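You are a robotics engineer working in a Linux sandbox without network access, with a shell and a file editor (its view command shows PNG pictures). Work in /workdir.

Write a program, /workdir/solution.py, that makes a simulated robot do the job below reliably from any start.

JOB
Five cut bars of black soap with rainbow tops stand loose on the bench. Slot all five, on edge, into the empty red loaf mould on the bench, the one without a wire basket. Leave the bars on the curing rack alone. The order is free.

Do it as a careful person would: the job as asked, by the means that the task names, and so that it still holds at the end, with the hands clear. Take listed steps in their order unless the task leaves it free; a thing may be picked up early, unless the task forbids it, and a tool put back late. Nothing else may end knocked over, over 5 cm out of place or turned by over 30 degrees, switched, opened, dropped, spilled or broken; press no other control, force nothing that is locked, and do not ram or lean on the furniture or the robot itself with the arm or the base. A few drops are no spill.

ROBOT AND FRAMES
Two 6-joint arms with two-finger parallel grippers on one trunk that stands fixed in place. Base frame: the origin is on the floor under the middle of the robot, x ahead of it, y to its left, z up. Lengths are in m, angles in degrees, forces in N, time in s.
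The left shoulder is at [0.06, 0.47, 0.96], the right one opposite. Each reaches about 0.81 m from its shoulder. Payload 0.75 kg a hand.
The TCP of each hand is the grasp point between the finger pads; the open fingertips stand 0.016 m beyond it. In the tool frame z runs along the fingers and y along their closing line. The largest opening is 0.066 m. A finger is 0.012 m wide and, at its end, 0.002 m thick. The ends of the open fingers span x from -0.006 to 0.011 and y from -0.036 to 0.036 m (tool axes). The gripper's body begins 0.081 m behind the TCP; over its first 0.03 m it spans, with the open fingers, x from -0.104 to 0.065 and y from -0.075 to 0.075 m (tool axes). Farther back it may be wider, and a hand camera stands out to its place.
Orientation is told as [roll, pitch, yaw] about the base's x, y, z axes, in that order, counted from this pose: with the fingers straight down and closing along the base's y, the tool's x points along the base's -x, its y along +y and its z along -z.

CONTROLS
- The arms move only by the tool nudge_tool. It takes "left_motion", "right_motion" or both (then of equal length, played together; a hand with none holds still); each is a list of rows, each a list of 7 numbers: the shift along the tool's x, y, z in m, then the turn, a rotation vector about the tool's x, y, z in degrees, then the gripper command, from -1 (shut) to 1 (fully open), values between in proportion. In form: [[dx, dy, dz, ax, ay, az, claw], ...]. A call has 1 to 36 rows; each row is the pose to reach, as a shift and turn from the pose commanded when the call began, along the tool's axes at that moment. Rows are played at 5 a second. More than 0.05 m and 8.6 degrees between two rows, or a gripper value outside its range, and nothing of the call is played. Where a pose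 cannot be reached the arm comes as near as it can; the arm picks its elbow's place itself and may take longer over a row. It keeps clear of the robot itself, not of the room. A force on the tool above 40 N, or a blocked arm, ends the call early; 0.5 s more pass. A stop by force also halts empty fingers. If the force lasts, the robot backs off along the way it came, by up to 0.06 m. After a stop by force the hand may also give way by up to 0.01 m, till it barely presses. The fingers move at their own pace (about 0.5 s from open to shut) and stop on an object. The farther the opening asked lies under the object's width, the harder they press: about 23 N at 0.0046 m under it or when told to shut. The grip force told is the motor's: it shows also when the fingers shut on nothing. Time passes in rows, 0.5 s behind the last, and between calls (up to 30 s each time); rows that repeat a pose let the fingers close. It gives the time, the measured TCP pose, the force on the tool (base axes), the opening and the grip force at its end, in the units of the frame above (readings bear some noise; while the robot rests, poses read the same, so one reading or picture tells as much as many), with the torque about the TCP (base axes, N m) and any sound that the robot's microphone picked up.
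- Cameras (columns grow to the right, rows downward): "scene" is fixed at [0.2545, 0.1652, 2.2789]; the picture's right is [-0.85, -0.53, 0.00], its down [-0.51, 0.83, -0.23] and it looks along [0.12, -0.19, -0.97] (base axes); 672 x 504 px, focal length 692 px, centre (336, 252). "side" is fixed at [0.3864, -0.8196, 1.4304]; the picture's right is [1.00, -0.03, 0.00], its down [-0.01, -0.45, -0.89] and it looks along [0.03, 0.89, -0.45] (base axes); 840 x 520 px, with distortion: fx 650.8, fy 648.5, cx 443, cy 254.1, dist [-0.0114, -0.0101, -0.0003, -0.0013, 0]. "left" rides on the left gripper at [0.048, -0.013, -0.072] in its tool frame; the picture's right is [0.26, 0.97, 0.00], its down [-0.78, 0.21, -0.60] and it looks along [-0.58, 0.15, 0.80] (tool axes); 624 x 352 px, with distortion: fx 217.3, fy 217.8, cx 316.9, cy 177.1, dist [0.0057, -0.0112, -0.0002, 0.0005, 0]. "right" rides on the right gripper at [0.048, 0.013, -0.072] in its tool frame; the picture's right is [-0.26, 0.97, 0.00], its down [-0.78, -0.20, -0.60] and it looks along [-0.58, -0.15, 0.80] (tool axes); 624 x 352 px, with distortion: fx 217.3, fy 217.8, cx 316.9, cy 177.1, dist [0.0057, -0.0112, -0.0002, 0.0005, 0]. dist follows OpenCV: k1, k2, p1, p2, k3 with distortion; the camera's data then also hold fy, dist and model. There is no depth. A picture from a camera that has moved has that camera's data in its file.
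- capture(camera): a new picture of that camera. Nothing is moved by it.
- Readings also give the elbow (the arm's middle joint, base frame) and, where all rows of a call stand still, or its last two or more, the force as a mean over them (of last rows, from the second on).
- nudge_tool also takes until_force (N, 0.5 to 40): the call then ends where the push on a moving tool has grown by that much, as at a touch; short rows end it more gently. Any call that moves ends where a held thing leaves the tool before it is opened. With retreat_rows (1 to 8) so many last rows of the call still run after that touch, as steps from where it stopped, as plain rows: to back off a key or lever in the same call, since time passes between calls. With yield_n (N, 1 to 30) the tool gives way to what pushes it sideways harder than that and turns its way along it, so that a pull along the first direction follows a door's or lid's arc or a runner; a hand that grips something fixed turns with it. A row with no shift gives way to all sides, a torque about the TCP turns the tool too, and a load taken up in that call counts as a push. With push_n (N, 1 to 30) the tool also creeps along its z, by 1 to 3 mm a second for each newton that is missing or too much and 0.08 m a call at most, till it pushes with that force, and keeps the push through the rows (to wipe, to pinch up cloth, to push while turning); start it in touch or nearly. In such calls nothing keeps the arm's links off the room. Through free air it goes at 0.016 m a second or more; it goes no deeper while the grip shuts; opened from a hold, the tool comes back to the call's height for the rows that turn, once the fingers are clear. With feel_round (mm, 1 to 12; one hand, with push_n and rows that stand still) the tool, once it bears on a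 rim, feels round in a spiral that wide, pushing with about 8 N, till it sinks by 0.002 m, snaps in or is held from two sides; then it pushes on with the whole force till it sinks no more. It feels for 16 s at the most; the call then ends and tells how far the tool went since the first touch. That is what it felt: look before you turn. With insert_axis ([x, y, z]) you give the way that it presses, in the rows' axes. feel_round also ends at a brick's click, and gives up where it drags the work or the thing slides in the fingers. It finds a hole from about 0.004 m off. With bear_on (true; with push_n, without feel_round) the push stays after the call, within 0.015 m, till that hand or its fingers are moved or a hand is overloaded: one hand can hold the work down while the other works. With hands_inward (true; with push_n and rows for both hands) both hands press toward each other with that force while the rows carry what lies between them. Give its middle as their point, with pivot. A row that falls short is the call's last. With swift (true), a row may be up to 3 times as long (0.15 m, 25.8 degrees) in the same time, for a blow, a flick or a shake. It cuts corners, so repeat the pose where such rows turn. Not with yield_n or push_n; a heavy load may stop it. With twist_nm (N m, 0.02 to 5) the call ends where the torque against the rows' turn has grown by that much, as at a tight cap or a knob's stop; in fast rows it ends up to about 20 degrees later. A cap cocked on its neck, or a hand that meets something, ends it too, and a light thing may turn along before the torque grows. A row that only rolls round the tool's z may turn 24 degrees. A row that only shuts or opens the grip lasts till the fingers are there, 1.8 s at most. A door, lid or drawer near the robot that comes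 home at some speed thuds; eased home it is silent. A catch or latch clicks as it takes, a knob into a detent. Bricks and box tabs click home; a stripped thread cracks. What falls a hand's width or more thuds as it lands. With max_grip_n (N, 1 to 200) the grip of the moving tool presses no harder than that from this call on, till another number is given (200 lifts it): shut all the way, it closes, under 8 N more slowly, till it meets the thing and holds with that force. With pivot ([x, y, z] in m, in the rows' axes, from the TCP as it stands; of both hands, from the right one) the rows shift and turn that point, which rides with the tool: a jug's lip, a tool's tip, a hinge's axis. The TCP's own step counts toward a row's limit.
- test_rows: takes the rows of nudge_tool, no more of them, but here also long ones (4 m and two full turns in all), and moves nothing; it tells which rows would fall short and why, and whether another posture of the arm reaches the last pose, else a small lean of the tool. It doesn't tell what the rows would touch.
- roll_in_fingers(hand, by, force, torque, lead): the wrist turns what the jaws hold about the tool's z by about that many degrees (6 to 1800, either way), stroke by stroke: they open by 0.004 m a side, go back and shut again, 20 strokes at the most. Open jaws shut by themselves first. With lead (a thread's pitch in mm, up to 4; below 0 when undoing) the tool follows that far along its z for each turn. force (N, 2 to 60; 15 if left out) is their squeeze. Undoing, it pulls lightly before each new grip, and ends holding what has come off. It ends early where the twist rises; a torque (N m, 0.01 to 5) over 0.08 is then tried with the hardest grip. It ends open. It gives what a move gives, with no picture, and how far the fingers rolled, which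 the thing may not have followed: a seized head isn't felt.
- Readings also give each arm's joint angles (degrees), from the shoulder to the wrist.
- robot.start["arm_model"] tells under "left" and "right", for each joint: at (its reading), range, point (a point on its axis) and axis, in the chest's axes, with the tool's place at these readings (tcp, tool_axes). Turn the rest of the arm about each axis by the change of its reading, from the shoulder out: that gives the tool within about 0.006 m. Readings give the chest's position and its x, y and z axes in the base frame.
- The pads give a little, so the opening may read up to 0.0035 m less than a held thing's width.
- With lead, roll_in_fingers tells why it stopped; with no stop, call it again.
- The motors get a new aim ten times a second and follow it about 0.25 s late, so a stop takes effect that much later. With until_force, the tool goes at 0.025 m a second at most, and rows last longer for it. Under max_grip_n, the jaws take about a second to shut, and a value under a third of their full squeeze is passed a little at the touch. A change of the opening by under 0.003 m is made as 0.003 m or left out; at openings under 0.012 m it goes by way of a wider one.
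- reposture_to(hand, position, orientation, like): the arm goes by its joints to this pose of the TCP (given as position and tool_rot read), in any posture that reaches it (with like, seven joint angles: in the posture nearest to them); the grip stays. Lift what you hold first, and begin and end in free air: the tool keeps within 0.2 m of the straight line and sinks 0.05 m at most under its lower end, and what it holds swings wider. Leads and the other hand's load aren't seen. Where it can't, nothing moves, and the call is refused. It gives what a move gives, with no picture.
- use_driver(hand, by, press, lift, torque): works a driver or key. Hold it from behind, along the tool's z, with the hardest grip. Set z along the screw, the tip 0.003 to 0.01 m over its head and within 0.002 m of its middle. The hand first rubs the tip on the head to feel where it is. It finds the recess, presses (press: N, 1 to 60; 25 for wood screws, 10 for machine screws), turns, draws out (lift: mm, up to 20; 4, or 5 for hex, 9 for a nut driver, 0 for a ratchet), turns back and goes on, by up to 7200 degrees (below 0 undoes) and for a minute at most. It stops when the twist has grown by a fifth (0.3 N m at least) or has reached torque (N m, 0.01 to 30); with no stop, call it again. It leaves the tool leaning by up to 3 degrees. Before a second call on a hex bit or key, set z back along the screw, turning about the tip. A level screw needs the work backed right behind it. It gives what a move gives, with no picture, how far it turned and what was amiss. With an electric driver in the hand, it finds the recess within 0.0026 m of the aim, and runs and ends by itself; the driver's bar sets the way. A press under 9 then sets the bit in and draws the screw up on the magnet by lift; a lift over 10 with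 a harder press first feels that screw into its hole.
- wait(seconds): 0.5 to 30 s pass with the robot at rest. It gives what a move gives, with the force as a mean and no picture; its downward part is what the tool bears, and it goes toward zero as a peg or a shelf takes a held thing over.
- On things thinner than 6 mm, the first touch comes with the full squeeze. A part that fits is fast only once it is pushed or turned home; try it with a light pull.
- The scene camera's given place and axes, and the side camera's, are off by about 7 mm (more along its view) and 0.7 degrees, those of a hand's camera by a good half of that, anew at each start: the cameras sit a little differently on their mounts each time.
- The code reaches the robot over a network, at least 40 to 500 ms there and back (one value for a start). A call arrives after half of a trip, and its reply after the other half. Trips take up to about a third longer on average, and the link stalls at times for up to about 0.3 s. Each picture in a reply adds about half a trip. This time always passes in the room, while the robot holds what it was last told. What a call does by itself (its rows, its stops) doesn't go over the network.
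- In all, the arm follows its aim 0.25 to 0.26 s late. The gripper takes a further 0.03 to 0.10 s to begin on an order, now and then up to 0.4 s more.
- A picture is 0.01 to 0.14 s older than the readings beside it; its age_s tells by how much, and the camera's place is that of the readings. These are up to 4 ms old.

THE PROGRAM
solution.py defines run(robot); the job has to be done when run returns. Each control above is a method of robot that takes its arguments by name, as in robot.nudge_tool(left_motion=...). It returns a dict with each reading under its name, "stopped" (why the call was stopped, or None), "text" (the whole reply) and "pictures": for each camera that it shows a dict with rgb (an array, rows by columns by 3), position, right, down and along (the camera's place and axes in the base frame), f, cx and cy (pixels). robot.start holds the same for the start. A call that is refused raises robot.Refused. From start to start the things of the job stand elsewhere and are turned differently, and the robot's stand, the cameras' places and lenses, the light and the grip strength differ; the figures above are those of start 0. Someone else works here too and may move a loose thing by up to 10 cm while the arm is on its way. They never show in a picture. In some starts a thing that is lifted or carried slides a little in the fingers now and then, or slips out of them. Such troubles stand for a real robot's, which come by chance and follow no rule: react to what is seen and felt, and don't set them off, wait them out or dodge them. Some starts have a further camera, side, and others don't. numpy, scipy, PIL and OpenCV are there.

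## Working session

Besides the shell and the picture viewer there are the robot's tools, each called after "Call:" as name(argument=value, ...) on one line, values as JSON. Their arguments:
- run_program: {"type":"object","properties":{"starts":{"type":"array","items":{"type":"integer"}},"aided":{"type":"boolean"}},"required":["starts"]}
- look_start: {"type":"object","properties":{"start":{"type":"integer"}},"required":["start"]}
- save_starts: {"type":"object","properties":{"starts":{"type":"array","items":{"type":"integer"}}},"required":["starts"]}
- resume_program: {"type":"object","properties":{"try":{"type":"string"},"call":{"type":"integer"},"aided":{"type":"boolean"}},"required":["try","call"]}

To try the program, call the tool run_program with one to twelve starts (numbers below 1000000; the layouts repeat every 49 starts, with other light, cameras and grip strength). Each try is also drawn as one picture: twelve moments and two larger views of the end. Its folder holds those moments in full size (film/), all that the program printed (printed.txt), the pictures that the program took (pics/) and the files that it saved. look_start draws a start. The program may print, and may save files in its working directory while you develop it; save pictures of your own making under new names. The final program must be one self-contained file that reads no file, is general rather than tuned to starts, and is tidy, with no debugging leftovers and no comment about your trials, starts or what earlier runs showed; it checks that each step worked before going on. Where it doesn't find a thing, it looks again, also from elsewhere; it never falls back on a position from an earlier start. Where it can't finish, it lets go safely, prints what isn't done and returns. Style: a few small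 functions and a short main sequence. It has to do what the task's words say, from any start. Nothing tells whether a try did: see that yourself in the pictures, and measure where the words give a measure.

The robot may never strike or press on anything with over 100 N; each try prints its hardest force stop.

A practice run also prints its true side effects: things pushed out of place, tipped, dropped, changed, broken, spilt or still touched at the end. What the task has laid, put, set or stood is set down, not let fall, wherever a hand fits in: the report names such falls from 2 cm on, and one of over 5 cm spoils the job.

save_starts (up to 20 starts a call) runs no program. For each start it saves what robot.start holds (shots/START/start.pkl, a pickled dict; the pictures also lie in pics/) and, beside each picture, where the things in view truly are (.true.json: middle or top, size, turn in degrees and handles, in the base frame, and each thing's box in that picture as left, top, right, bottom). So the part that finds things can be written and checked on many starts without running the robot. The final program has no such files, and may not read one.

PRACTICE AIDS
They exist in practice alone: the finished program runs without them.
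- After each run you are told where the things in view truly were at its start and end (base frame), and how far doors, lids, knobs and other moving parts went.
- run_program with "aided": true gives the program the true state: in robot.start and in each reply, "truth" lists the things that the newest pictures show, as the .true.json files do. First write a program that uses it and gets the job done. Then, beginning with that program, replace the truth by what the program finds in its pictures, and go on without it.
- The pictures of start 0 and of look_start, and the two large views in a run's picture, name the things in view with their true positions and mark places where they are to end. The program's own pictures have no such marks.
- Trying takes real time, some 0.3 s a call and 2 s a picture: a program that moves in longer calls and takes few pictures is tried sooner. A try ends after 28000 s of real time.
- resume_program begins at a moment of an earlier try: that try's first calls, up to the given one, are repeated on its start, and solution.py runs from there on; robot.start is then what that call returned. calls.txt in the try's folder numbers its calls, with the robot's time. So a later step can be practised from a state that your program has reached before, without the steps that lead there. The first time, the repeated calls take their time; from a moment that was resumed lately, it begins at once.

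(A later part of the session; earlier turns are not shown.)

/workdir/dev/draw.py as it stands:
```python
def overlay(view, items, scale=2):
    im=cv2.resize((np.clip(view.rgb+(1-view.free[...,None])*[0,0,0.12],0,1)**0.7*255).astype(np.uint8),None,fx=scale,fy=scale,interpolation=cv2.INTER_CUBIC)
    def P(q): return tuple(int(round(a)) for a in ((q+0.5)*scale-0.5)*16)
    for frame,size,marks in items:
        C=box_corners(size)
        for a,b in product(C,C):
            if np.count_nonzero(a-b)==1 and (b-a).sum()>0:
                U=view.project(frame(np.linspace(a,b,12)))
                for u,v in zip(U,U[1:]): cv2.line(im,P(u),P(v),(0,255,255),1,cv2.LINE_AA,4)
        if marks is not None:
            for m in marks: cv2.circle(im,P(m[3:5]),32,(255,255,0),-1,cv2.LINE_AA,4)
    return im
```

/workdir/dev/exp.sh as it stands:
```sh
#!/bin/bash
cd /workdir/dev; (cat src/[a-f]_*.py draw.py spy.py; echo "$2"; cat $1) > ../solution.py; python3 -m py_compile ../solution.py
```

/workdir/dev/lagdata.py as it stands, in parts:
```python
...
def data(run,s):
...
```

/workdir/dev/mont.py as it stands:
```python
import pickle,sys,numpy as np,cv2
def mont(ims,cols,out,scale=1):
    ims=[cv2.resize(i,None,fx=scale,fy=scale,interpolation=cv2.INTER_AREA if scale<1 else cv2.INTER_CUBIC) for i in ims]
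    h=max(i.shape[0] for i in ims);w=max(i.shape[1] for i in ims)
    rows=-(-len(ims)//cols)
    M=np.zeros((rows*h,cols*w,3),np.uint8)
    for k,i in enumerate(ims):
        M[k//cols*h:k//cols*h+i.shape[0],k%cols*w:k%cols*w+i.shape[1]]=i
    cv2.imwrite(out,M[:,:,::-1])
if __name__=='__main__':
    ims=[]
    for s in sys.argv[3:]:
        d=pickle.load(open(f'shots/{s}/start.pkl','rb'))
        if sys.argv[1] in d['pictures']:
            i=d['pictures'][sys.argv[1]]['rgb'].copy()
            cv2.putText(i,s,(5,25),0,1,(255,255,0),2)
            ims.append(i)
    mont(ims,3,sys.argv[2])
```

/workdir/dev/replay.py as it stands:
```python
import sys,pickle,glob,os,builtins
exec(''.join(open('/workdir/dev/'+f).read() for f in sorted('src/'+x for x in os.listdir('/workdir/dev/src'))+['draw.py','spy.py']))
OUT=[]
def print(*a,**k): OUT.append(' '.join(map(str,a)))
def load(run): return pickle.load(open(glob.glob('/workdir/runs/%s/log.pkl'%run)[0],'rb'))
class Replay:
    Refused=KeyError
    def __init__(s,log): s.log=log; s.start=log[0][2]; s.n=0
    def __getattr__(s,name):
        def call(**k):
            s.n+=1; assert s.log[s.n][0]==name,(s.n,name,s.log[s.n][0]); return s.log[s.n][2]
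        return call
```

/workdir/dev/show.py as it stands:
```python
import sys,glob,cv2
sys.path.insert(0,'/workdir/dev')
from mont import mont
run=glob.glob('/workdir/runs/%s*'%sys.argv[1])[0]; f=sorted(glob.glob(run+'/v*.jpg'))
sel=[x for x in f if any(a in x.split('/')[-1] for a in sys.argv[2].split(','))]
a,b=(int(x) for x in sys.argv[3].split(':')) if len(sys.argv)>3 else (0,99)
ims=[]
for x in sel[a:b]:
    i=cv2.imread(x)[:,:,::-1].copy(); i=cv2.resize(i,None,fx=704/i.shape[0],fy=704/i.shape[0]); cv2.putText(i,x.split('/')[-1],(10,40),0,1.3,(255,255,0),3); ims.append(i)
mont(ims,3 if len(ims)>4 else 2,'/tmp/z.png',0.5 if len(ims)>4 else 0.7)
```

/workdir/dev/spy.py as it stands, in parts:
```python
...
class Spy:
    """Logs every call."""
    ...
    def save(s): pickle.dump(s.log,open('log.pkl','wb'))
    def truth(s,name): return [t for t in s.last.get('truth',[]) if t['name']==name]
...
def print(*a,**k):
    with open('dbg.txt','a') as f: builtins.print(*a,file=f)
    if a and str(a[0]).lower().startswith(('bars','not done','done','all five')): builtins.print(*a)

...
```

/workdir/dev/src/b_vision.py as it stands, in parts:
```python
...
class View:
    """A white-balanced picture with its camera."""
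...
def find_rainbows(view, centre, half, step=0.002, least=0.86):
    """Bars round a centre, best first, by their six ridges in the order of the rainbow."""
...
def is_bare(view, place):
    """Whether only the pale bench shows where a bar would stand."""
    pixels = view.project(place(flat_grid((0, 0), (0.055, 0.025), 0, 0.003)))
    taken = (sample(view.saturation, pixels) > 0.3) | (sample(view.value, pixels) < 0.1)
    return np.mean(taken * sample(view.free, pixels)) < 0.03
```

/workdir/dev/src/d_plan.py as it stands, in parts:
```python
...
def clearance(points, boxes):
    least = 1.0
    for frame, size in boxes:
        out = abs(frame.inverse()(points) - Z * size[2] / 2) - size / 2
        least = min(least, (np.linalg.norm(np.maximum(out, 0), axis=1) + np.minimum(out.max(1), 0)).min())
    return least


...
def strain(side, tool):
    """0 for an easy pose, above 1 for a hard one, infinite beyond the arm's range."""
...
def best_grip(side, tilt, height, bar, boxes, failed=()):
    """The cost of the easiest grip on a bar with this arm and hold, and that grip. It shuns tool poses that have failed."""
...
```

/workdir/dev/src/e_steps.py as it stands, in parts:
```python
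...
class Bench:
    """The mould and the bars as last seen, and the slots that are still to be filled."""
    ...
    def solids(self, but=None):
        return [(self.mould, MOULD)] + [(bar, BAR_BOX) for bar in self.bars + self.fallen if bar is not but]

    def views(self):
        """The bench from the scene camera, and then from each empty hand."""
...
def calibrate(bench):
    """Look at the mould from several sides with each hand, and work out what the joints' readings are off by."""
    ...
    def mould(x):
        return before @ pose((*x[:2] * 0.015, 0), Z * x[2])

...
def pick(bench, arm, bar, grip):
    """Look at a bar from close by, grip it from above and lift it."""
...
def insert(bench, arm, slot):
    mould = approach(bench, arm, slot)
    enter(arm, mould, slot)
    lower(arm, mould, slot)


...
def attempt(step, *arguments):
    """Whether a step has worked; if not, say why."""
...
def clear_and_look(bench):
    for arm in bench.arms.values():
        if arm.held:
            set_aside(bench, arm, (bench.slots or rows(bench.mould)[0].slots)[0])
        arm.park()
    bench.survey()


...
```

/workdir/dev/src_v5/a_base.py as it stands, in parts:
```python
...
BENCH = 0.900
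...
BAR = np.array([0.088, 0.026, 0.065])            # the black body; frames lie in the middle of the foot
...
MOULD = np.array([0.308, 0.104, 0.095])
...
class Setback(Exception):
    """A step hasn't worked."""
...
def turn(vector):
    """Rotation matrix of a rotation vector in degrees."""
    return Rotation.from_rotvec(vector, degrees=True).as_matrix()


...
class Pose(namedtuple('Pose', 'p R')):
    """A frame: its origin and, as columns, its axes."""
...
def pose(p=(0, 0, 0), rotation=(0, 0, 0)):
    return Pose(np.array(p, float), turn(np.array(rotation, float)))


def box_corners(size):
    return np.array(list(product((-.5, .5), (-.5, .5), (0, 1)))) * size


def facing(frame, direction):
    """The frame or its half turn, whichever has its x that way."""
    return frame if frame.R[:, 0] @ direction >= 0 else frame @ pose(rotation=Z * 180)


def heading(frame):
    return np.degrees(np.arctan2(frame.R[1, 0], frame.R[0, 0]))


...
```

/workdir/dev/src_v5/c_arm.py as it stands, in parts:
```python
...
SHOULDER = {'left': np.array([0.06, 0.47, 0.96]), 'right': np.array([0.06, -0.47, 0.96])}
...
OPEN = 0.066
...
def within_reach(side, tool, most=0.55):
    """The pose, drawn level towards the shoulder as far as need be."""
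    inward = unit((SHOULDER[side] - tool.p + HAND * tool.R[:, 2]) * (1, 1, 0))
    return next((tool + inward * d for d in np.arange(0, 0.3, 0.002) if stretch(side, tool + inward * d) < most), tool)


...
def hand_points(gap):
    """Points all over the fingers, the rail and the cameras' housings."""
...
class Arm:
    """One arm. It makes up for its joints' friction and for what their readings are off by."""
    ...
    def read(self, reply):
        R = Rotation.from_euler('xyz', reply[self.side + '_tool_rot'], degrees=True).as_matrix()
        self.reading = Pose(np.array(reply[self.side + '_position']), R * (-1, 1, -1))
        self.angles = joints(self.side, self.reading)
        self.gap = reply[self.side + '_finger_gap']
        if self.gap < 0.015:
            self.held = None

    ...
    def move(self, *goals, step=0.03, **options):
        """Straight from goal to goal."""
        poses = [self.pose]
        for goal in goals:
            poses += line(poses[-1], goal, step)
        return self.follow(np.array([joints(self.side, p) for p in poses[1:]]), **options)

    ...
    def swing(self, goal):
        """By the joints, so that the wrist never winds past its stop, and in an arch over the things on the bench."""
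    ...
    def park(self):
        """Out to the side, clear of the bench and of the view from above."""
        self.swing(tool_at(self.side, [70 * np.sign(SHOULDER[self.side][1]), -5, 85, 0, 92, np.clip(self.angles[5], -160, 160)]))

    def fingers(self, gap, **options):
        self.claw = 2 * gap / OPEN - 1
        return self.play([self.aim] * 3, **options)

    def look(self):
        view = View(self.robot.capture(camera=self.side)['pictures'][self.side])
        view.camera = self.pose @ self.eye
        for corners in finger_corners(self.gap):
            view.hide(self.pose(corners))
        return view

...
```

View /workdir/runs/036_start36/film.png

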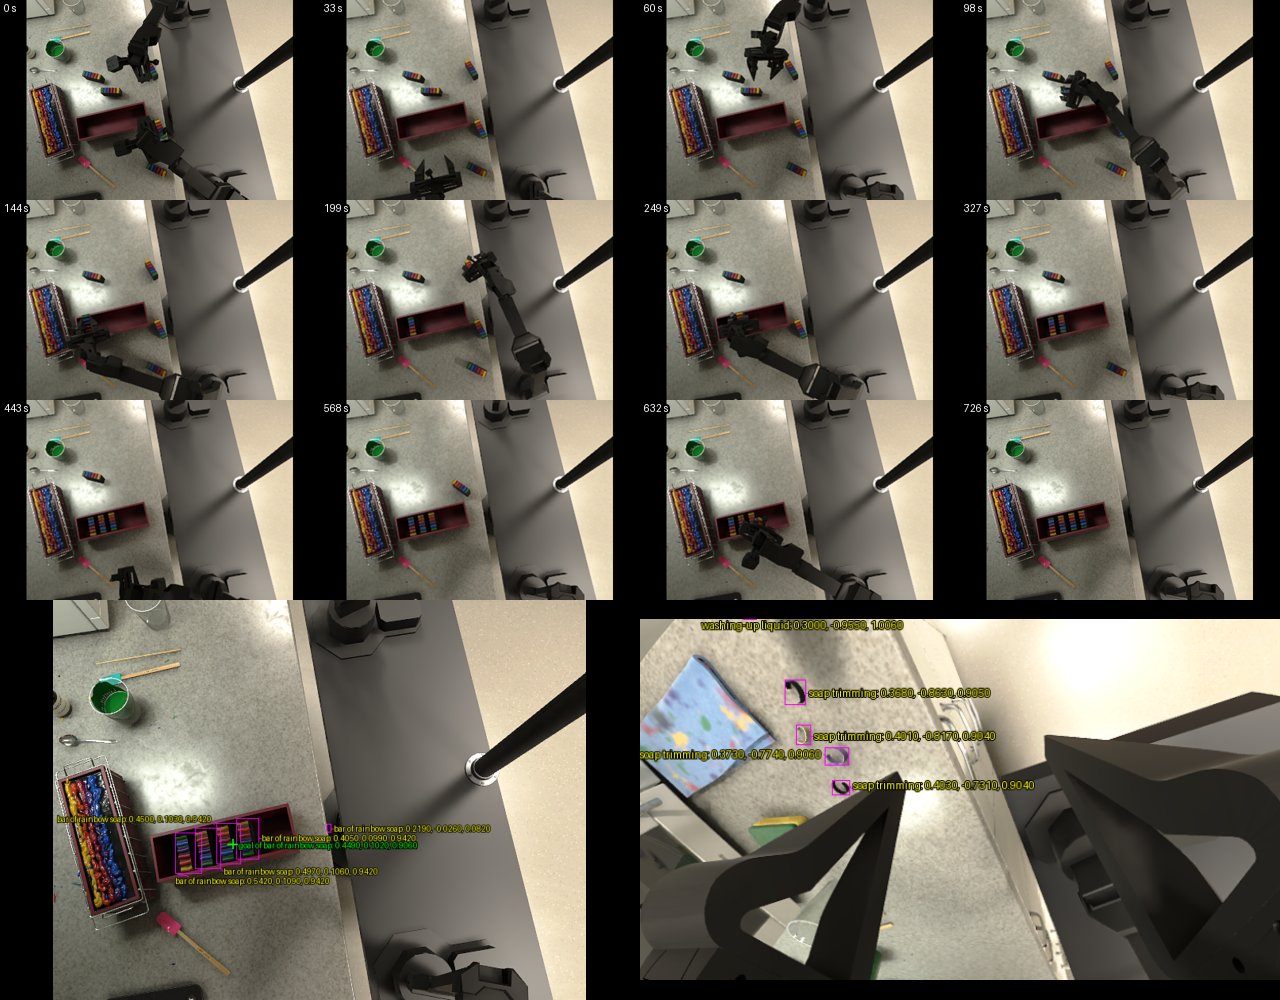

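```bash
cd /workdir/dev; cat > x_mk.py <<'E'
def upset(bench,rng,mode,bar=None):
    """Test helper: take a bar and leave it flat or on end."""
    c=[(best_grip(side,tilt,0.06,b,bench.solids(but=b))+(b,)) for b in ([bar] if bar else bench.bars) for side in SHOULDER for tilt in ((0,12) if mode=='E' else (18,32))]
    cost,grip,bar=min(c,key=lambda c:c[0]+rng.uniform(0,2)); arm=bench.arms[grip.side]
    pick(bench,arm,bar,grip)
    for n in range(20000):
        R=turn(Z*rng.uniform(0,360))@(turn(Y*68) if mode=='E' else turn(X*rng.choice([-40,40])))
        mid=np.array([bench.front+rng.uniform(0.06,0.2),rng.uniform(-0.38,0.38),0]); b=Pose(mid-R@(Z*0.035),R)
        b=b+Z*(BENCH+0.001-b(box_corners(BAR))[:,2].min()); T=b@arm.grip
        if clearance(np.array([[*mid[:2],BENCH]]),bench.solids()+bench.junk)>0.085-n*2e-6 and strain(arm.side,T+Z*0.04)<1 and T(hand_points(0.05))[:,2].min()>BENCH+0.008 and clearance(T(hand_points(0.05)),bench.solids()+bench.junk)>0.015 and is_bare(bench.view,pose((*mid[:2],BENCH))): break
    else: raise Setback('no place')
    arm.swing(within_reach(arm.side,T+Z*0.12)); arm.move(T+Z*0.02); arm.move(T,step=0.006); arm.fingers(OPEN); arm.held=None
    arm.move(arm.pose@pose(Z*-0.05)+Z*0.02,step=0.015)
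    bench.junk.append((pose((*mid[:2],BENCH)),np.array([0.09,0.09,0.088])))
    arm.swing(within_reach(arm.side,facing(pose((*mid[:2],BENCH+0.17),Z*np.degrees(np.arctan2(*(SHOULDER[arm.side]-mid)[1::-1]))),SHOULDER[arm.side]-mid)@pose(rotation=Y*200))); arm.look()
    arm.park()
def state(bench):
    return dict(arms={s:(a.error.tolist(),a.eye.p.tolist(),a.eye.R.tolist()) for s,a in bench.arms.items()},offset=bench.offset.tolist(),front=float(bench.front))
E
cat > x_data.py <<'E'
exec(MK)
def run(robot):
    robot=Spy(robot); rng=np.random.default_rng(int(abs(robot.start['left_position'][0])*1e5))
    bench=Bench(robot,{side:Arm(robot,side) for side in SHOULDER}); bench.junk=[]
    clear_and_look(bench); calibrate(bench)
    for mode in rng.permutation(list('FFE')):
        attempt(upset,bench,rng,mode)
        for a in bench.arms.values(): a.park()
        next(bench.views())
    print('STATE',robot.n,state(bench))
    builtins.print(robot.n,[(t['centre'],t['yaw'],t['tilt']) for t in robot.truth('bar of rainbow soap') if t['tilt']>3])
    robot.save()
E
(cat x_mk.py; tail -n +2 x_data.py) > /tmp/x.py; ./exp.sh /tmp/x.py ""; python3 -c "
import pickle;L=pickle.load(open('/workdir/runs/034_start0/log.pkl','rb'))
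print([t for t in [r for n,k,r in L if n=='capture' and k['camera']=='scene'][-1]['truth'] if t['name'].startswith('bar') and t['tilt']>3])"
```

```text
[{'name': 'bar of rainbow soap', 'centre': [0.505, -0.131, 0.944], 'size': [0.088, 0.026, 0.073], 'yaw': 156.0, 'tilt': 90, 'foot_top_z': [0.9, 0.988]}]
```

Call:
run_program(starts=[2,6,11,16,22,27], aided=true)

```text
start 2: the program ran to its end; ended at 133 s after 49 calls; force stops 0; side effects: none; picture: runs/037_start2/film.png
truly, at the start (base frame, m): bar of rainbow soap middle [0.234, 0.194, 0.936], turned -98.0 degrees; spare mould top [0.378, -0.01, 0.906], turned 168.0 degrees; bar of rainbow soap middle [0.269, -0.325, 0.936], turned 145.0 degrees; bar of rainbow soap middle [0.399, 0.183, 0.936], turned -85.0 degrees; bar of rainbow soap middle [0.259, -0.201, 0.936], turned 53.0 degrees; bar of rainbow soap middle [0.476, -0.271, 0.936], turned 63.0 degrees; key of the stick blender middle [0.545, 0.66, 1.208], slid to -0.0 (shut 0.0, open 0.003); stick blender middle [0.57, 0.66, 1.07], turned -90.0 degrees; kitchen scale tare button middle [0.574, 0.32, 0.919], slid to -0.0 (shut 0.0, open 0.002); empty loaf mould middle [0.378, -0.01, 0.947], turned 168.0 degrees; mixing pitcher middle [0.654, 0.554, 0.978], turned -10.0 degrees; kitchen scale middle [0.66, 0.375, 0.909], turned -90.0 degrees; pink spatula spoon middle [0.562, 0.208, 0.904], turned -47.0 degrees; cup of green batter middle [0.67, -0.375, 0.95], turned -80.0 degrees; dial middle [0.6, 0.78, 0.948], turned to 0.0 degrees (shut 0.0, open 355.0); top left drawer unit drawer middle [0.471, 0.68, 0.765], slid to 0.0 (shut 0.0, open 0.475)
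truly, at the end (base frame, m): bar of rainbow soap middle [0.234, 0.194, 0.936], turned -98.0 degrees; spare mould top [0.378, -0.01, 0.906], turned 168.0 degrees; bar of rainbow soap middle [0.269, -0.325, 0.936], turned 145.0 degrees; bar of rainbow soap middle [0.399, 0.183, 0.936], turned -85.0 degrees; bar of rainbow soap middle [0.259, -0.201, 0.936], turned 53.0 degrees; bar of rainbow soap middle [0.476, -0.271, 0.936], turned 63.0 degrees; soap trimming middle [0.402, -0.831, 0.904], turned -65.0 degrees; washing-up liquid middle [0.3, -1.055, 1.006], turned -110.0 degrees; soap trimming middle [0.368, -0.963, 0.905], turned 76.0 degrees; key of the stick blender middle [0.545, 0.66, 1.208], slid to -0.0 (shut 0.0, open 0.003); stick blender middle [0.57, 0.66, 1.07], turned -90.0 degrees; sponge middle [0.555, -0.79, 0.916]
truly, parts that move: key of the stick blender slides from 0 (shut) to 3 (open) mm: -0 at the start, -0 to -0 on the way, -0 at the end; kitchen scale tare button slides from 0 (shut) to 2 (open) mm: -0 at the start, -0 to -0 on the way, -0 at the end; dial turns from 0 (shut) to 355 (open) degrees: 0 at the start, 0 to 0 on the way, 0 at the end; top left drawer unit drawer slides from 0 (shut) to 475 (open) mm: 0 at the start, 0 to 0 on the way, 0 at the end; top right drawer unit drawer slides from 0 (shut) to 475 (open) mm: 0 at the start, 0 to 0 on the way, 0 at the end; trigger of the thermometer slides from 0 (shut) to 5 (open) mm: -0 at the start, -0 to -0 on the way, -0 at the end
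49 []

start 6: the program ran to its end; ended at 135 s after 58 calls; force stops 0; side effects: rainbow bar on the floor; picture: runs/037_start6/film.png
truly, at the start (base frame, m): bar of rainbow soap middle [0.314, 0.175, 0.936], turned -67.0 degrees; spare mould top [0.407, 0.027, 0.906], turned 177.0 degrees; bar of rainbow soap middle [0.304, -0.145, 0.936], turned 123.0 degrees; bar of rainbow soap middle [0.34, 0.265, 0.936], turned 25.0 degrees; bar of rainbow soap middle [0.314, -0.259, 0.936], turned -13.0 degrees; bar of rainbow soap middle [0.394, -0.119, 0.936], turned -83.0 degrees; empty loaf mould middle [0.407, 0.027, 0.947], turned 177.0 degrees; pink spatula spoon middle [0.562, 0.258, 0.904], turned -47.0 degrees; cup of green batter middle [0.67, -0.325, 0.95], turned -80.0 degrees
truly, at the end (base frame, m): bar of rainbow soap middle [0.314, 0.175, 0.936], turned -67.0 degrees; spare mould top [0.407, 0.027, 0.906], turned 177.0 degrees; bar of rainbow soap middle [0.304, -0.145, 0.936], turned 123.0 degrees; bar of rainbow soap middle [0.021, 1.239, 0.013], turned -85.0 degrees; bar of rainbow soap middle [0.314, -0.259, 0.936], turned -13.0 degrees; bar of rainbow soap middle [0.394, -0.119, 0.936], turned -83.0 degrees; lid middle [0.3, -1.005, 1.106], turned -110.0 degrees; soap trimming middle [0.373, -0.824, 0.906], turned -18.0 degrees; washing-up liquid middle [0.3, -1.005, 1.006], turned -110.0 degrees; soap trimming middle [0.402, -0.781, 0.904], turned -65.0 degrees; soap trimming middle [0.368, -0.913, 0.905], turned 76.0 degrees; soap trimming middle [0.401, -0.867, 0.904], turned 29.0 degrees; sponge middle [0.555, -0.74, 0.916]
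truly, parts that move: kitchen scale tare button slides from 0 (shut) to 2 (open) mm: -0 at the start, -0 to -0 on the way, -0 at the end; key of the stick blender slides from 0 (shut) to 3 (open) mm: -0 at the start, -0 to -0 on the way, -0 at the end; dial turns from 0 (shut) to 355 (open) degrees: 0 at the start, 0 to 0 on the way, 0 at the end; microwave door turns from 0 (shut) to 100 (open) degrees: 0 at the start, 0 to 0 on the way, 0 at the end
58 [([0.021, 1.239, 0.013], -85.0, 90)]

start 11: the program ran to its end; ended at 273 s after 103 calls; force stops 0; side effects: rainbow bar is still touched; picture: runs/037_start11/film.png
truly, at the start (base frame, m): bar of rainbow soap middle [0.269, 0.294, 0.936], turned 162.0 degrees; spare mould top [0.352, 0.011, 0.906], turned 4.0 degrees; bar of rainbow soap middle [0.263, -0.116, 0.936], turned -95.0 degrees; bar of rainbow soap middle [0.344, 0.148, 0.936], turned -129.0 degrees; bar of rainbow soap middle [0.485, -0.133, 0.936], turned -110.0 degrees; bar of rainbow soap middle [0.519, -0.232, 0.936], turned 1.0 degrees; empty loaf mould middle [0.352, 0.011, 0.947], turned 4.0 degrees; pink spatula spoon middle [0.562, 0.258, 0.904], turned -47.0 degrees; cup of green batter middle [0.67, -0.325, 0.95], turned -80.0 degrees
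truly, at the end (base frame, m): bar of rainbow soap middle [0.348, 0.291, 0.913], turned 99.0 degrees; spare mould top [0.352, 0.011, 0.906], turned 4.0 degrees; bar of rainbow soap middle [0.153, -0.75, 1.088], turned 133.0 degrees; bar of rainbow soap middle [0.344, 0.148, 0.936], turned -129.0 degrees; bar of rainbow soap middle [0.259, -0.284, 0.913], turned -81.0 degrees; bar of rainbow soap middle [0.519, -0.232, 0.936], turned 1.0 degrees; batch card middle [0.305, 0.995, 0.9], turned 0.0 degrees; stick blender middle [0.57, 0.71, 1.07], turned -90.0 degrees; rubber stamp middle [0.44, 0.995, 0.939], turned -90.0 degrees; sponge middle [0.555, -0.74, 0.916]
truly, parts that move: kitchen scale tare button slides from 0 (shut) to 2 (open) mm: -0 at the start, -0 to -0 on the way, -0 at the end; microwave door turns from 0 (shut) to 100 (open) degrees: 0 at the start, 0 to 0 on the way, 0 at the end; dial turns from 0 (shut) to 355 (open) degrees: 0 at the start, 0 to 0 on the way, 0 at the end; top left drawer unit drawer slides from 0 (shut) to 475 (open) mm: 0 at the start, 0 to 0 on the way, 0 at the end
103 [([0.348, 0.291, 0.913], 99.0, 90), ([0.153, -0.751, 1.088], 133.0, 6), ([0.259, -0.284, 0.913], -81.0, 90)]

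start 16: the program ran to its end; ended at 233 s after 99 calls; force stops 0; side effects: rainbow bar on the floor; picture: runs/037_start16/film.png
truly, at the start (base frame, m): bar of rainbow soap middle [0.291, 0.206, 0.936], turned 155.0 degrees; spare mould top [0.341, 0.054, 0.906], turned -179.0 degrees; bar of rainbow soap middle [0.3, -0.205, 0.936], turned 87.0 degrees; bar of rainbow soap middle [0.4, 0.195, 0.936], turned 161.0 degrees; bar of rainbow soap middle [0.386, -0.184, 0.936], turned 162.0 degrees; bar of rainbow soap middle [0.446, -0.076, 0.936], turned -133.0 degrees; empty loaf mould middle [0.341, 0.054, 0.947], turned -179.0 degrees; cup of green batter middle [0.67, -0.225, 0.95], turned -80.0 degrees; swirl stick middle [0.63, -0.375, 0.903], turned 1.0 degrees; teal spatula spoon middle [0.63, -0.325, 0.904], turned 6.0 degrees; empty mixing cup middle [0.57, -0.475, 0.95], turned -90.0 degrees
truly, at the end (base frame, m): bar of rainbow soap middle [0.291, 0.206, 0.936], turned 155.0 degrees; spare mould top [0.341, 0.054, 0.906], turned -179.0 degrees; bar of rainbow soap middle [-0.027, -1.195, 0.013], turned 156.0 degrees; bar of rainbow soap middle [0.306, 0.356, 0.913], turned 161.0 degrees; bar of rainbow soap middle [0.277, -0.264, 0.913], turned -47.0 degrees; bar of rainbow soap middle [0.446, -0.076, 0.936], turned -133.0 degrees; soap trimming middle [0.373, -0.724, 0.906], turned -18.0 degrees; soap trimming middle [0.401, -0.767, 0.904], turned 29.0 degrees; soap trimming middle [0.403, -0.681, 0.904], turned -65.0 degrees; batch card middle [0.305, 1.095, 0.9], turned 0.0 degrees
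truly, parts that move: top left drawer unit drawer slides from 0 (shut) to 475 (open) mm: 0 at the start, 0 to 0 on the way, 0 at the end; microwave door turns from 0 (shut) to 100 (open) degrees: 0 at the start, 0 to 0 on the way, 0 at the end; kitchen scale tare button slides from 0 (shut) to 2 (open) mm: -0 at the start, -0 to -0 on the way, -0 at the end; dial turns from 0 (shut) to 355 (open) degrees: 0 at the start, 0 to 0 on the way, 0 at the end
99 [([-0.027, -1.195, 0.013], 156.0, 90), ([0.306, 0.356, 0.913], 161.0, 90), ([0.277, -0.264, 0.913], -47.0, 90)]

start 22: the program ran to its end; ended at 237 s after 98 calls; force stops 0; side effects: rainbow bar is still touched; picture: runs/037_start22/film.png
truly, at the start (base frame, m): bar of rainbow soap middle [0.341, 0.165, 0.936], turned -17.0 degrees; spare mould top [0.329, -0.012, 0.906], turned -180.0 degrees; bar of rainbow soap middle [0.288, -0.218, 0.936], turned -65.0 degrees; bar of rainbow soap middle [0.477, 0.128, 0.936], turned 166.0 degrees; bar of rainbow soap middle [0.315, -0.112, 0.936], turned -19.0 degrees; bar of rainbow soap middle [0.427, -0.262, 0.936], turned 26.0 degrees; empty loaf mould middle [0.329, -0.012, 0.947], turned -180.0 degrees; pink spatula spoon middle [0.562, 0.258, 0.904], turned -47.0 degrees; cup of green batter middle [0.67, -0.325, 0.95], turned -80.0 degrees
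truly, at the end (base frame, m): bar of rainbow soap middle [0.312, 0.158, 0.913], turned -36.0 degrees; spare mould top [0.329, -0.012, 0.906], turned -180.0 degrees; bar of rainbow soap middle [0.288, -0.218, 0.936], turned -65.0 degrees; bar of rainbow soap middle [0.324, 0.354, 0.913], turned -126.0 degrees; bar of rainbow soap middle [0.315, -0.112, 0.936], turned -19.0 degrees; bar of rainbow soap middle [0.16, -0.757, 1.098], turned -70.0 degrees; lid middle [0.3, -1.005, 1.106], turned -110.0 degrees; soap trimming middle [0.373, -0.824, 0.906], turned -18.0 degrees; washing-up liquid middle [0.3, -1.005, 1.006], turned -110.0 degrees; soap trimming middle [0.402, -0.781, 0.904], turned -65.0 degrees; soap trimming middle [0.401, -0.867, 0.904], turned 29.0 degrees; batch card middle [0.305, 0.995, 0.9], turned 0.0 degrees; key of the stick blender middle [0.545, 0.71, 1.208], slid to -0.0 (shut 0.0, open 0.003); stick blender middle [0.57, 0.71, 1.07], turned -90.0 degrees; rubber stamp middle [0.44, 0.995, 0.939], turned -90.0 degrees; sponge middle [0.555, -0.74, 0.916]
truly, parts that move: key of the stick blender slides from 0 (shut) to 3 (open) mm: -0 at the start, -0 to -0 on the way, -0 at the end; dial turns from 0 (shut) to 355 (open) degrees: 0 at the start, 0 to 0 on the way, 0 at the end; kitchen scale tare button slides from 0 (shut) to 2 (open) mm: -0 at the start, -0 to -0 on the way, -0 at the end; top left drawer unit drawer slides from 0 (shut) to 475 (open) mm: 0 at the start, 0 to 0 on the way, 0 at the end
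98 [([0.312, 0.158, 0.913], -36.0, 90), ([0.324, 0.354, 0.913], -126.0, 90), ([0.16, -0.757, 1.098], -70.0, 20)]

start 27: the program ran to its end; ended at 203 s after 93 calls; force stops 0; side effects: rainbow bar on the floor; picture: runs/037_start27/film.png
truly, at the start (base frame, m): bar of rainbow soap middle [0.363, 0.139, 0.936], turned 99.0 degrees; spare mould top [0.385, 0.0, 0.906], turned 0.0 degrees; bar of rainbow soap middle [0.262, -0.149, 0.936], turned -69.0 degrees; bar of rainbow soap middle [0.323, 0.299, 0.936], turned 127.0 degrees; bar of rainbow soap middle [0.361, -0.127, 0.936], turned 153.0 degrees; bar of rainbow soap middle [0.446, -0.21, 0.936], turned -143.0 degrees; empty loaf mould middle [0.385, 0.0, 0.947], turned 0.0 degrees; pink spatula spoon middle [0.562, 0.258, 0.904], turned -47.0 degrees; kitchen scale tare button middle [0.574, 0.37, 0.919], slid to -0.0 (shut 0.0, open 0.002)
truly, at the end (base frame, m): bar of rainbow soap middle [0.363, 0.139, 0.936], turned 99.0 degrees; spare mould top [0.385, 0.0, 0.906], turned 0.0 degrees; bar of rainbow soap middle [-0.021, -1.083, 0.013], turned -35.0 degrees; bar of rainbow soap middle [0.351, 0.296, 0.913], turned 97.0 degrees; bar of rainbow soap middle [0.357, -0.371, 0.913], turned -79.0 degrees; bar of rainbow soap middle [0.446, -0.21, 0.936], turned -143.0 degrees; soap trimming middle [0.373, -0.824, 0.906], turned -18.0 degrees; soap trimming middle [0.402, -0.781, 0.904], turned -65.0 degrees; soap trimming middle [0.368, -0.913, 0.905], turned 76.0 degrees; soap trimming middle [0.401, -0.867, 0.904], turned 29.0 degrees; batch card middle [0.305, 0.995, 0.9], turned 0.0 degrees; sponge middle [0.555, -0.74, 0.916]
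truly, parts that move: kitchen scale tare button slides from 0 (shut) to 2 (open) mm: -0 at the start, -0 to -0 on the way, -0 at the end; top left drawer unit drawer slides from 0 (shut) to 475 (open) mm: 0 at the start, 0 to 0 on the way, 0 at the end; microwave door turns from 0 (shut) to 100 (open) degrees: 0 at the start, 0 to 0 on the way, 0 at the end; top right drawer unit drawer slides from 0 (shut) to 475 (open) mm: 0 at the start, 0 to 0 on the way, 0 at the end; key of the stick blender slides from 0 (shut) to 3 (open) mm: -0 at the start, -0 to -0 on the way, -0 at the end; dial turns from 0 (shut) to 355 (open) degrees: 0 at the start, 0 to 0 on the way, 0 at the end
93 [([-0.021, -1.083, 0.013], -35.0, 90), ([0.351, 0.296, 0.913], 97.0, 90), ([0.357, -0.371, 0.913], -79.0, 90)]
```

```bash
cd /workdir/dev; grep -v "^   cal\|track" ../runs/037_start2/dbg.txt | cut -c1-200 | tail -14; python3 show.py 037_start2/ hover,near 0:6 2>/dev/null || python3 show.py "037_start2" hover,near 0:6; cp /tmp/z.png /tmp/z1.png
cat > /tmp/a.py <<'E'
import pickle,cv2,sys,numpy as np
sys.path.insert(0,'/workdir/dev')
from mont import mont
ims=[]
for s in (11,16,22,27):
    L=pickle.load(open('/workdir/runs/037_start%d/log.pkl'%s,'rb'))
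    ims.append([r for n,k,r in L if n=='capture' and k['camera']=='scene'][-1]['pictures']['scene']['rgb'])
mont(ims,2,'/tmp/z.png',1.3)
E
python3 /tmp/a.py
```

```text
SURVEY call 6 loose 5 in 0 flat 0 at []
   fingers left [-1.1 -3.6 -1.1 | -0.2 0.1 0.4] 46
   fingers right [2.7 2.9 6.8 | -0.0 0.0 -0.0] 48
   errors [[0.2, 0.1, -0.2, -0.3, -0.5, 2.8], [-0.3, 0.0, -0.1, 0.8, -0.7, 1.3]] mould [ 0.38 -0.01] -11.8 rms [0.6 1.5 0.6 0.6 0.4 0.6]
   errors [[0.2, 0.0, -0.2, -0.4, -0.3, 2.6], [-0.1, -0.1, 0.0, 0.8, -0.8, 1.3]] mould [ 0.379 -0.01 ] -11.7 rms [0.5 0.4 0.4 0.4 0.4 0.5]
   errors [[0.2, 0.0, -0.2, -0.4, -0.3, 2.5], [-0.1, -0.1, 0.1, 0.8, -0.8, 1.3]] mould [ 0.379 -0.01 ] -11.6 rms [0.5 0.3 0.3 0.4 0.4 0.5]
SURVEY call 25 loose 5 in 0 flat 0 at []
Setback: a bar is not where it was
Setback: a bar is not where it was
Setback: a bar is not where it was
STATE 49 {'arms': {'left': ([0.2436764816493353, 0.008110121331509752, -0.22169452015174876, -0.43946807581526587, -0.32345552320997195, 2.548671479449111], [0.049933009096767185, -0.00925195026272981
```

View /tmp/z.png

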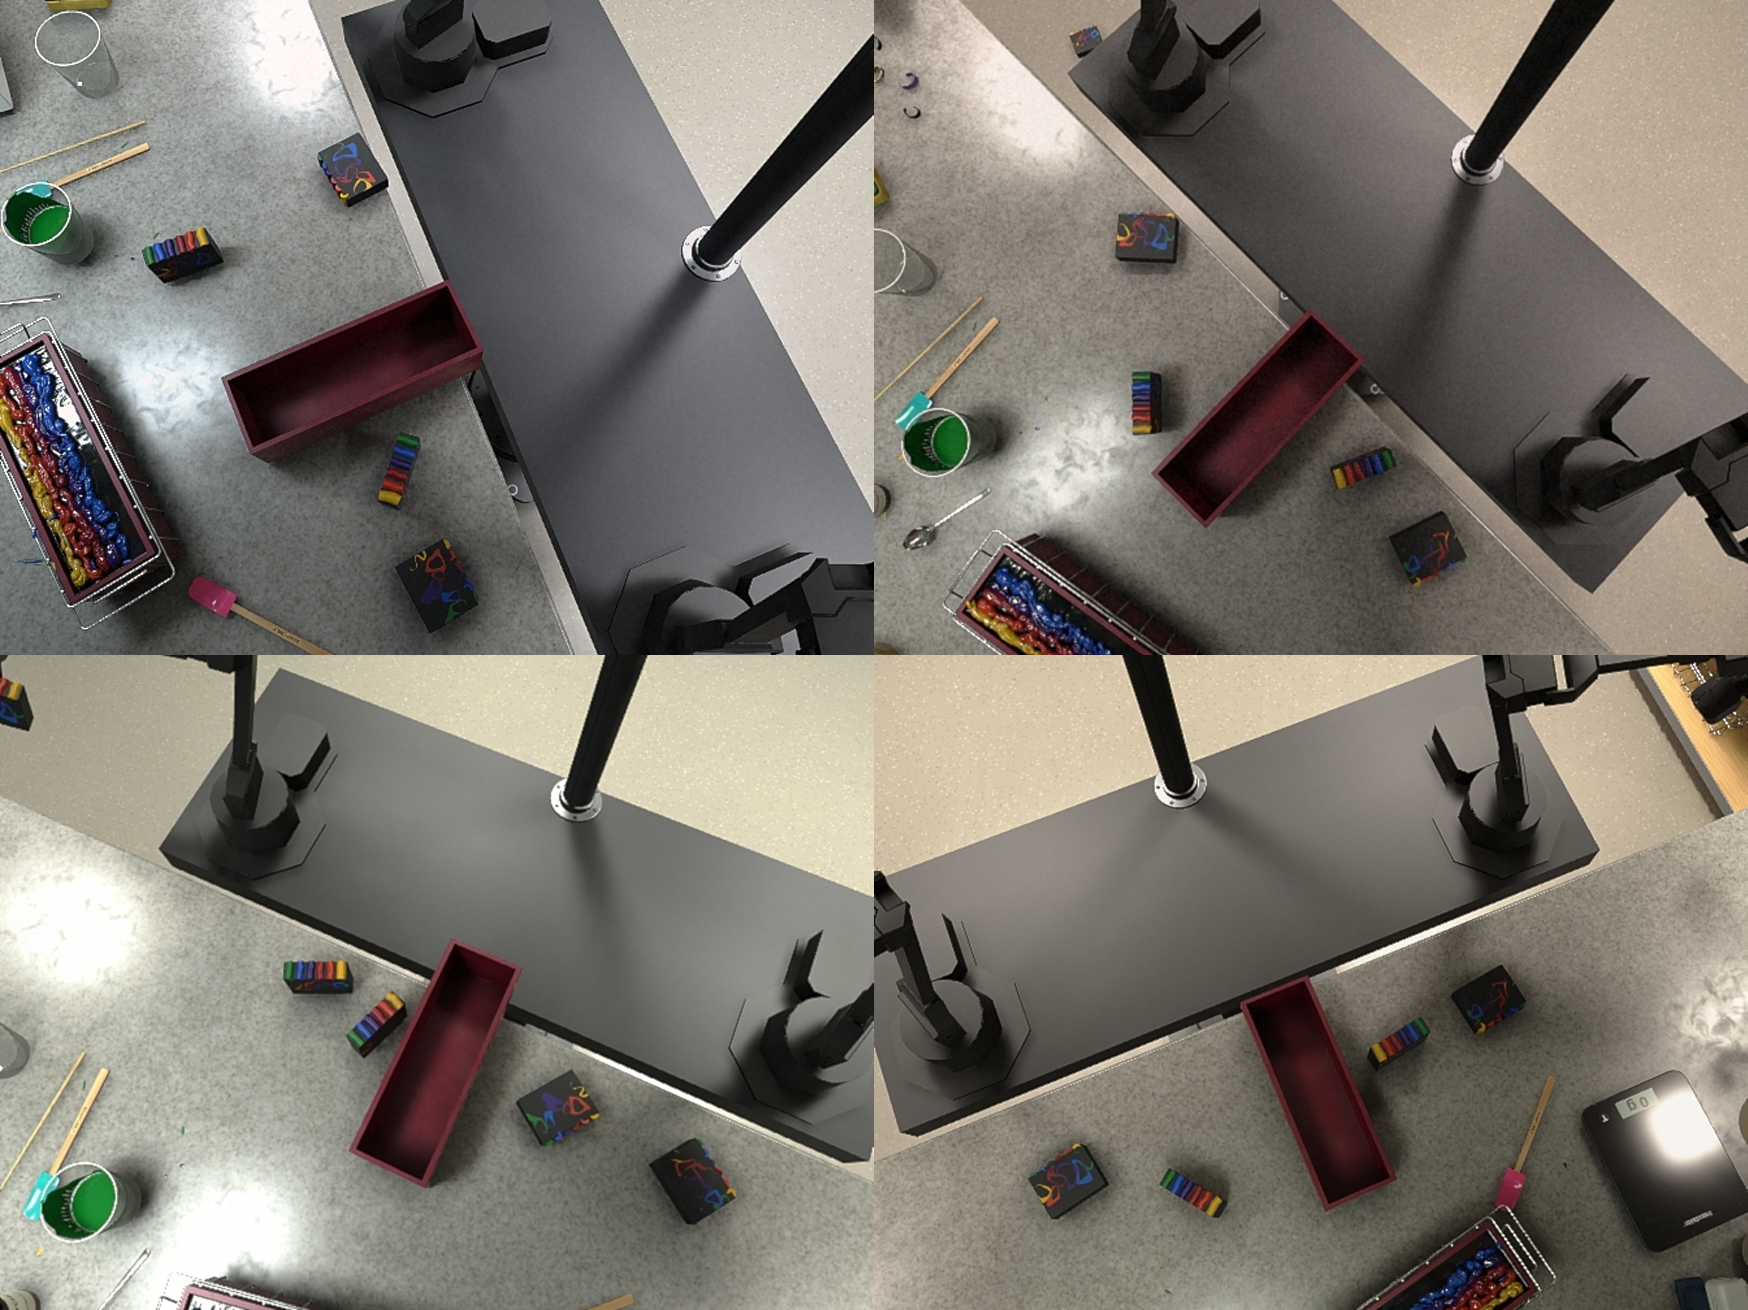

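View /tmp/z1.png

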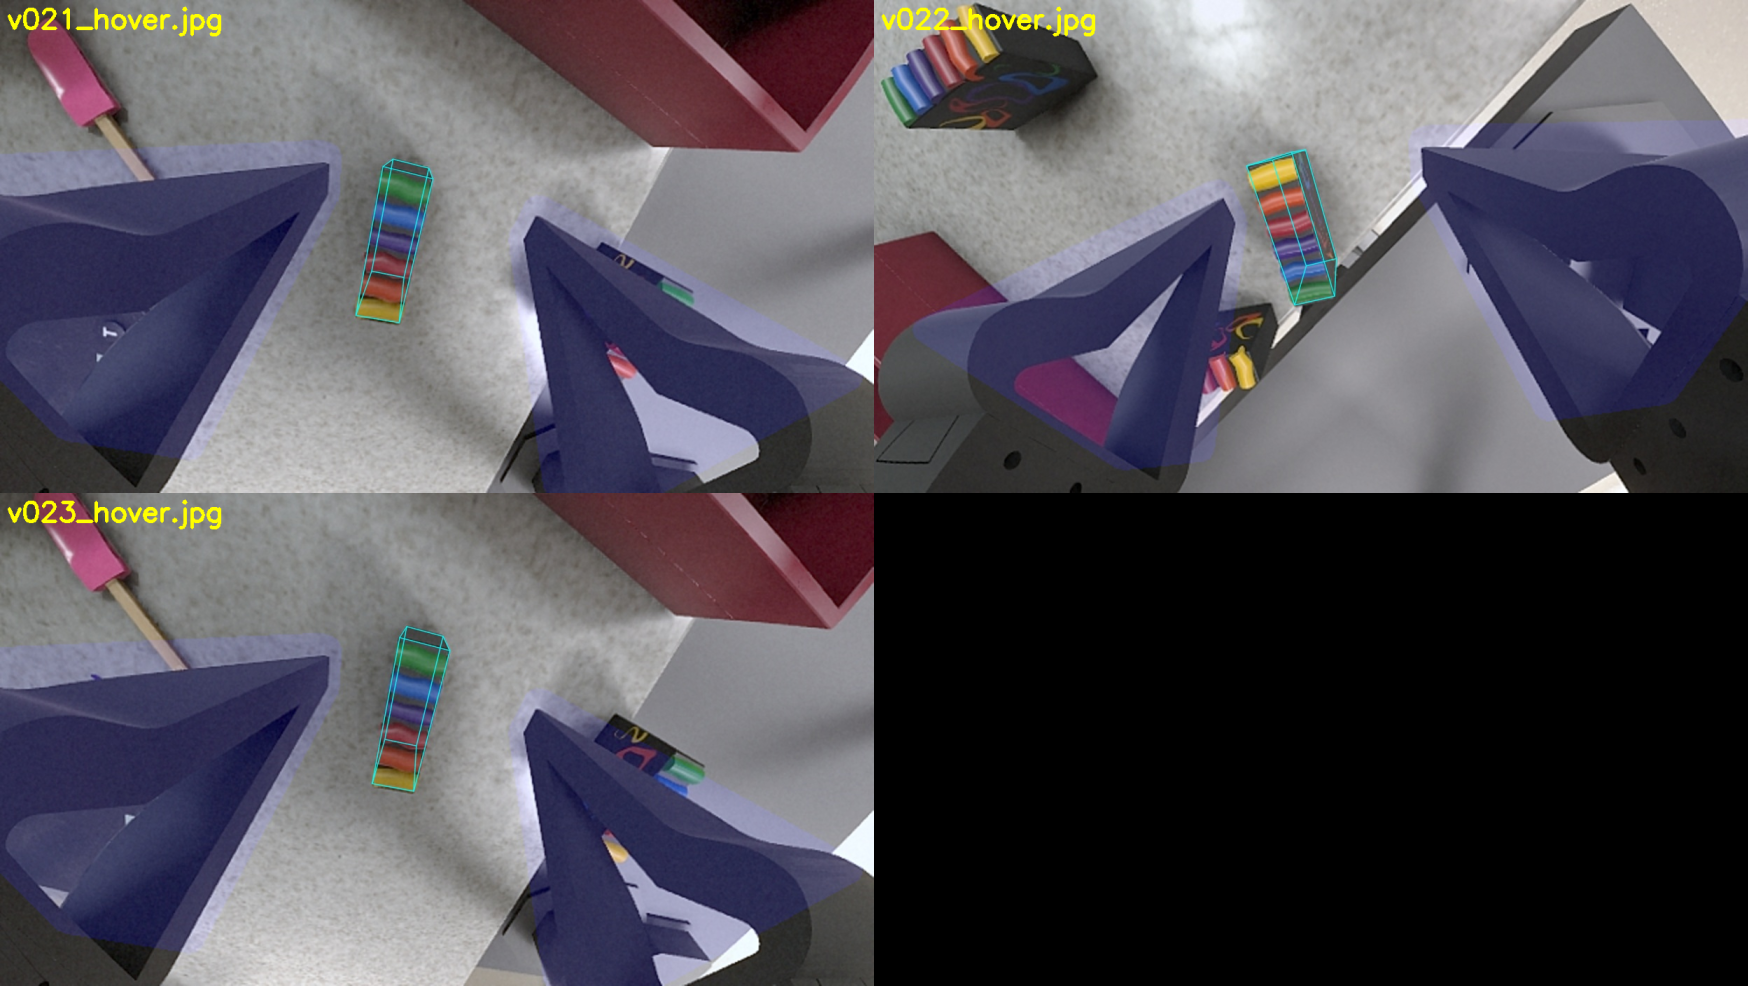

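```bash
cd /workdir/dev; cat > /tmp/a.py <<'E'
exec(open('/workdir/dev/replay.py').read())
os.chdir('/tmp'); P=builtins.print
L=load('037_start2'); robot=Replay(L)
bench=Bench(robot,{side:Arm(robot,side) for side in SHOULDER})
clear_and_look(bench); P('before',np.round(bench.mould.p,3),heading(bench.mould)); calibrate(bench); P(bench.offset,bench.front,np.round(bench.mould.p,3))
for b in bench.bars: P(np.round(b.p,3),round(heading(b)))
v=bench.view; P(v.data['position'],v.data['along'],v.data['f'])
cv2.imwrite('/tmp/z.png',overlay(v,[(b,BAR,None) for b in bench.bars]+[(bench.mould,MOULD,None)])[:,:,::-1])
for i,(n,k,r) in enumerate(L):
    if i>25 and n=='capture' and k['camera']!='scene':
        a=bench.arms[k['camera']]; a.read([x for nn,kk,x in L[:i] if nn=='nudge_tool'][-1]); w=View(r['pictures'][a.side]); w.camera=a.pose@a.eye
        P(i,a.side,[(np.round(b.p,3).tolist(),round(heading(b))) for b in find_rainbows(w,a.pose.p,(0.14,0.14),least=0.83)])
E
python3 /tmp/a.py
```

```text
before [ 0.375 -0.041  0.9  ] -13.238576624938856
[0.00408127 0.0310077  0.        ] 0.21570947659888606 [ 0.375 -0.041  0.9  ]
[0.232 0.168 0.9  ] -99
[ 0.254 -0.231  0.9  ] 53
[0.396 0.155 0.9  ] -85
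[ 0.266 -0.357  0.9  ] 144
[ 0.471 -0.303  0.9  ] 62
[0.13   0.3065 1.9432] [ 0.1137 -0.3682 -0.9228] 518.2
28 left [([0.4, 0.184, 0.9], -85)]
38 right [([0.271, -0.324, 0.9], 146)]
45 left [([0.4, 0.185, 0.9], -85)]
```

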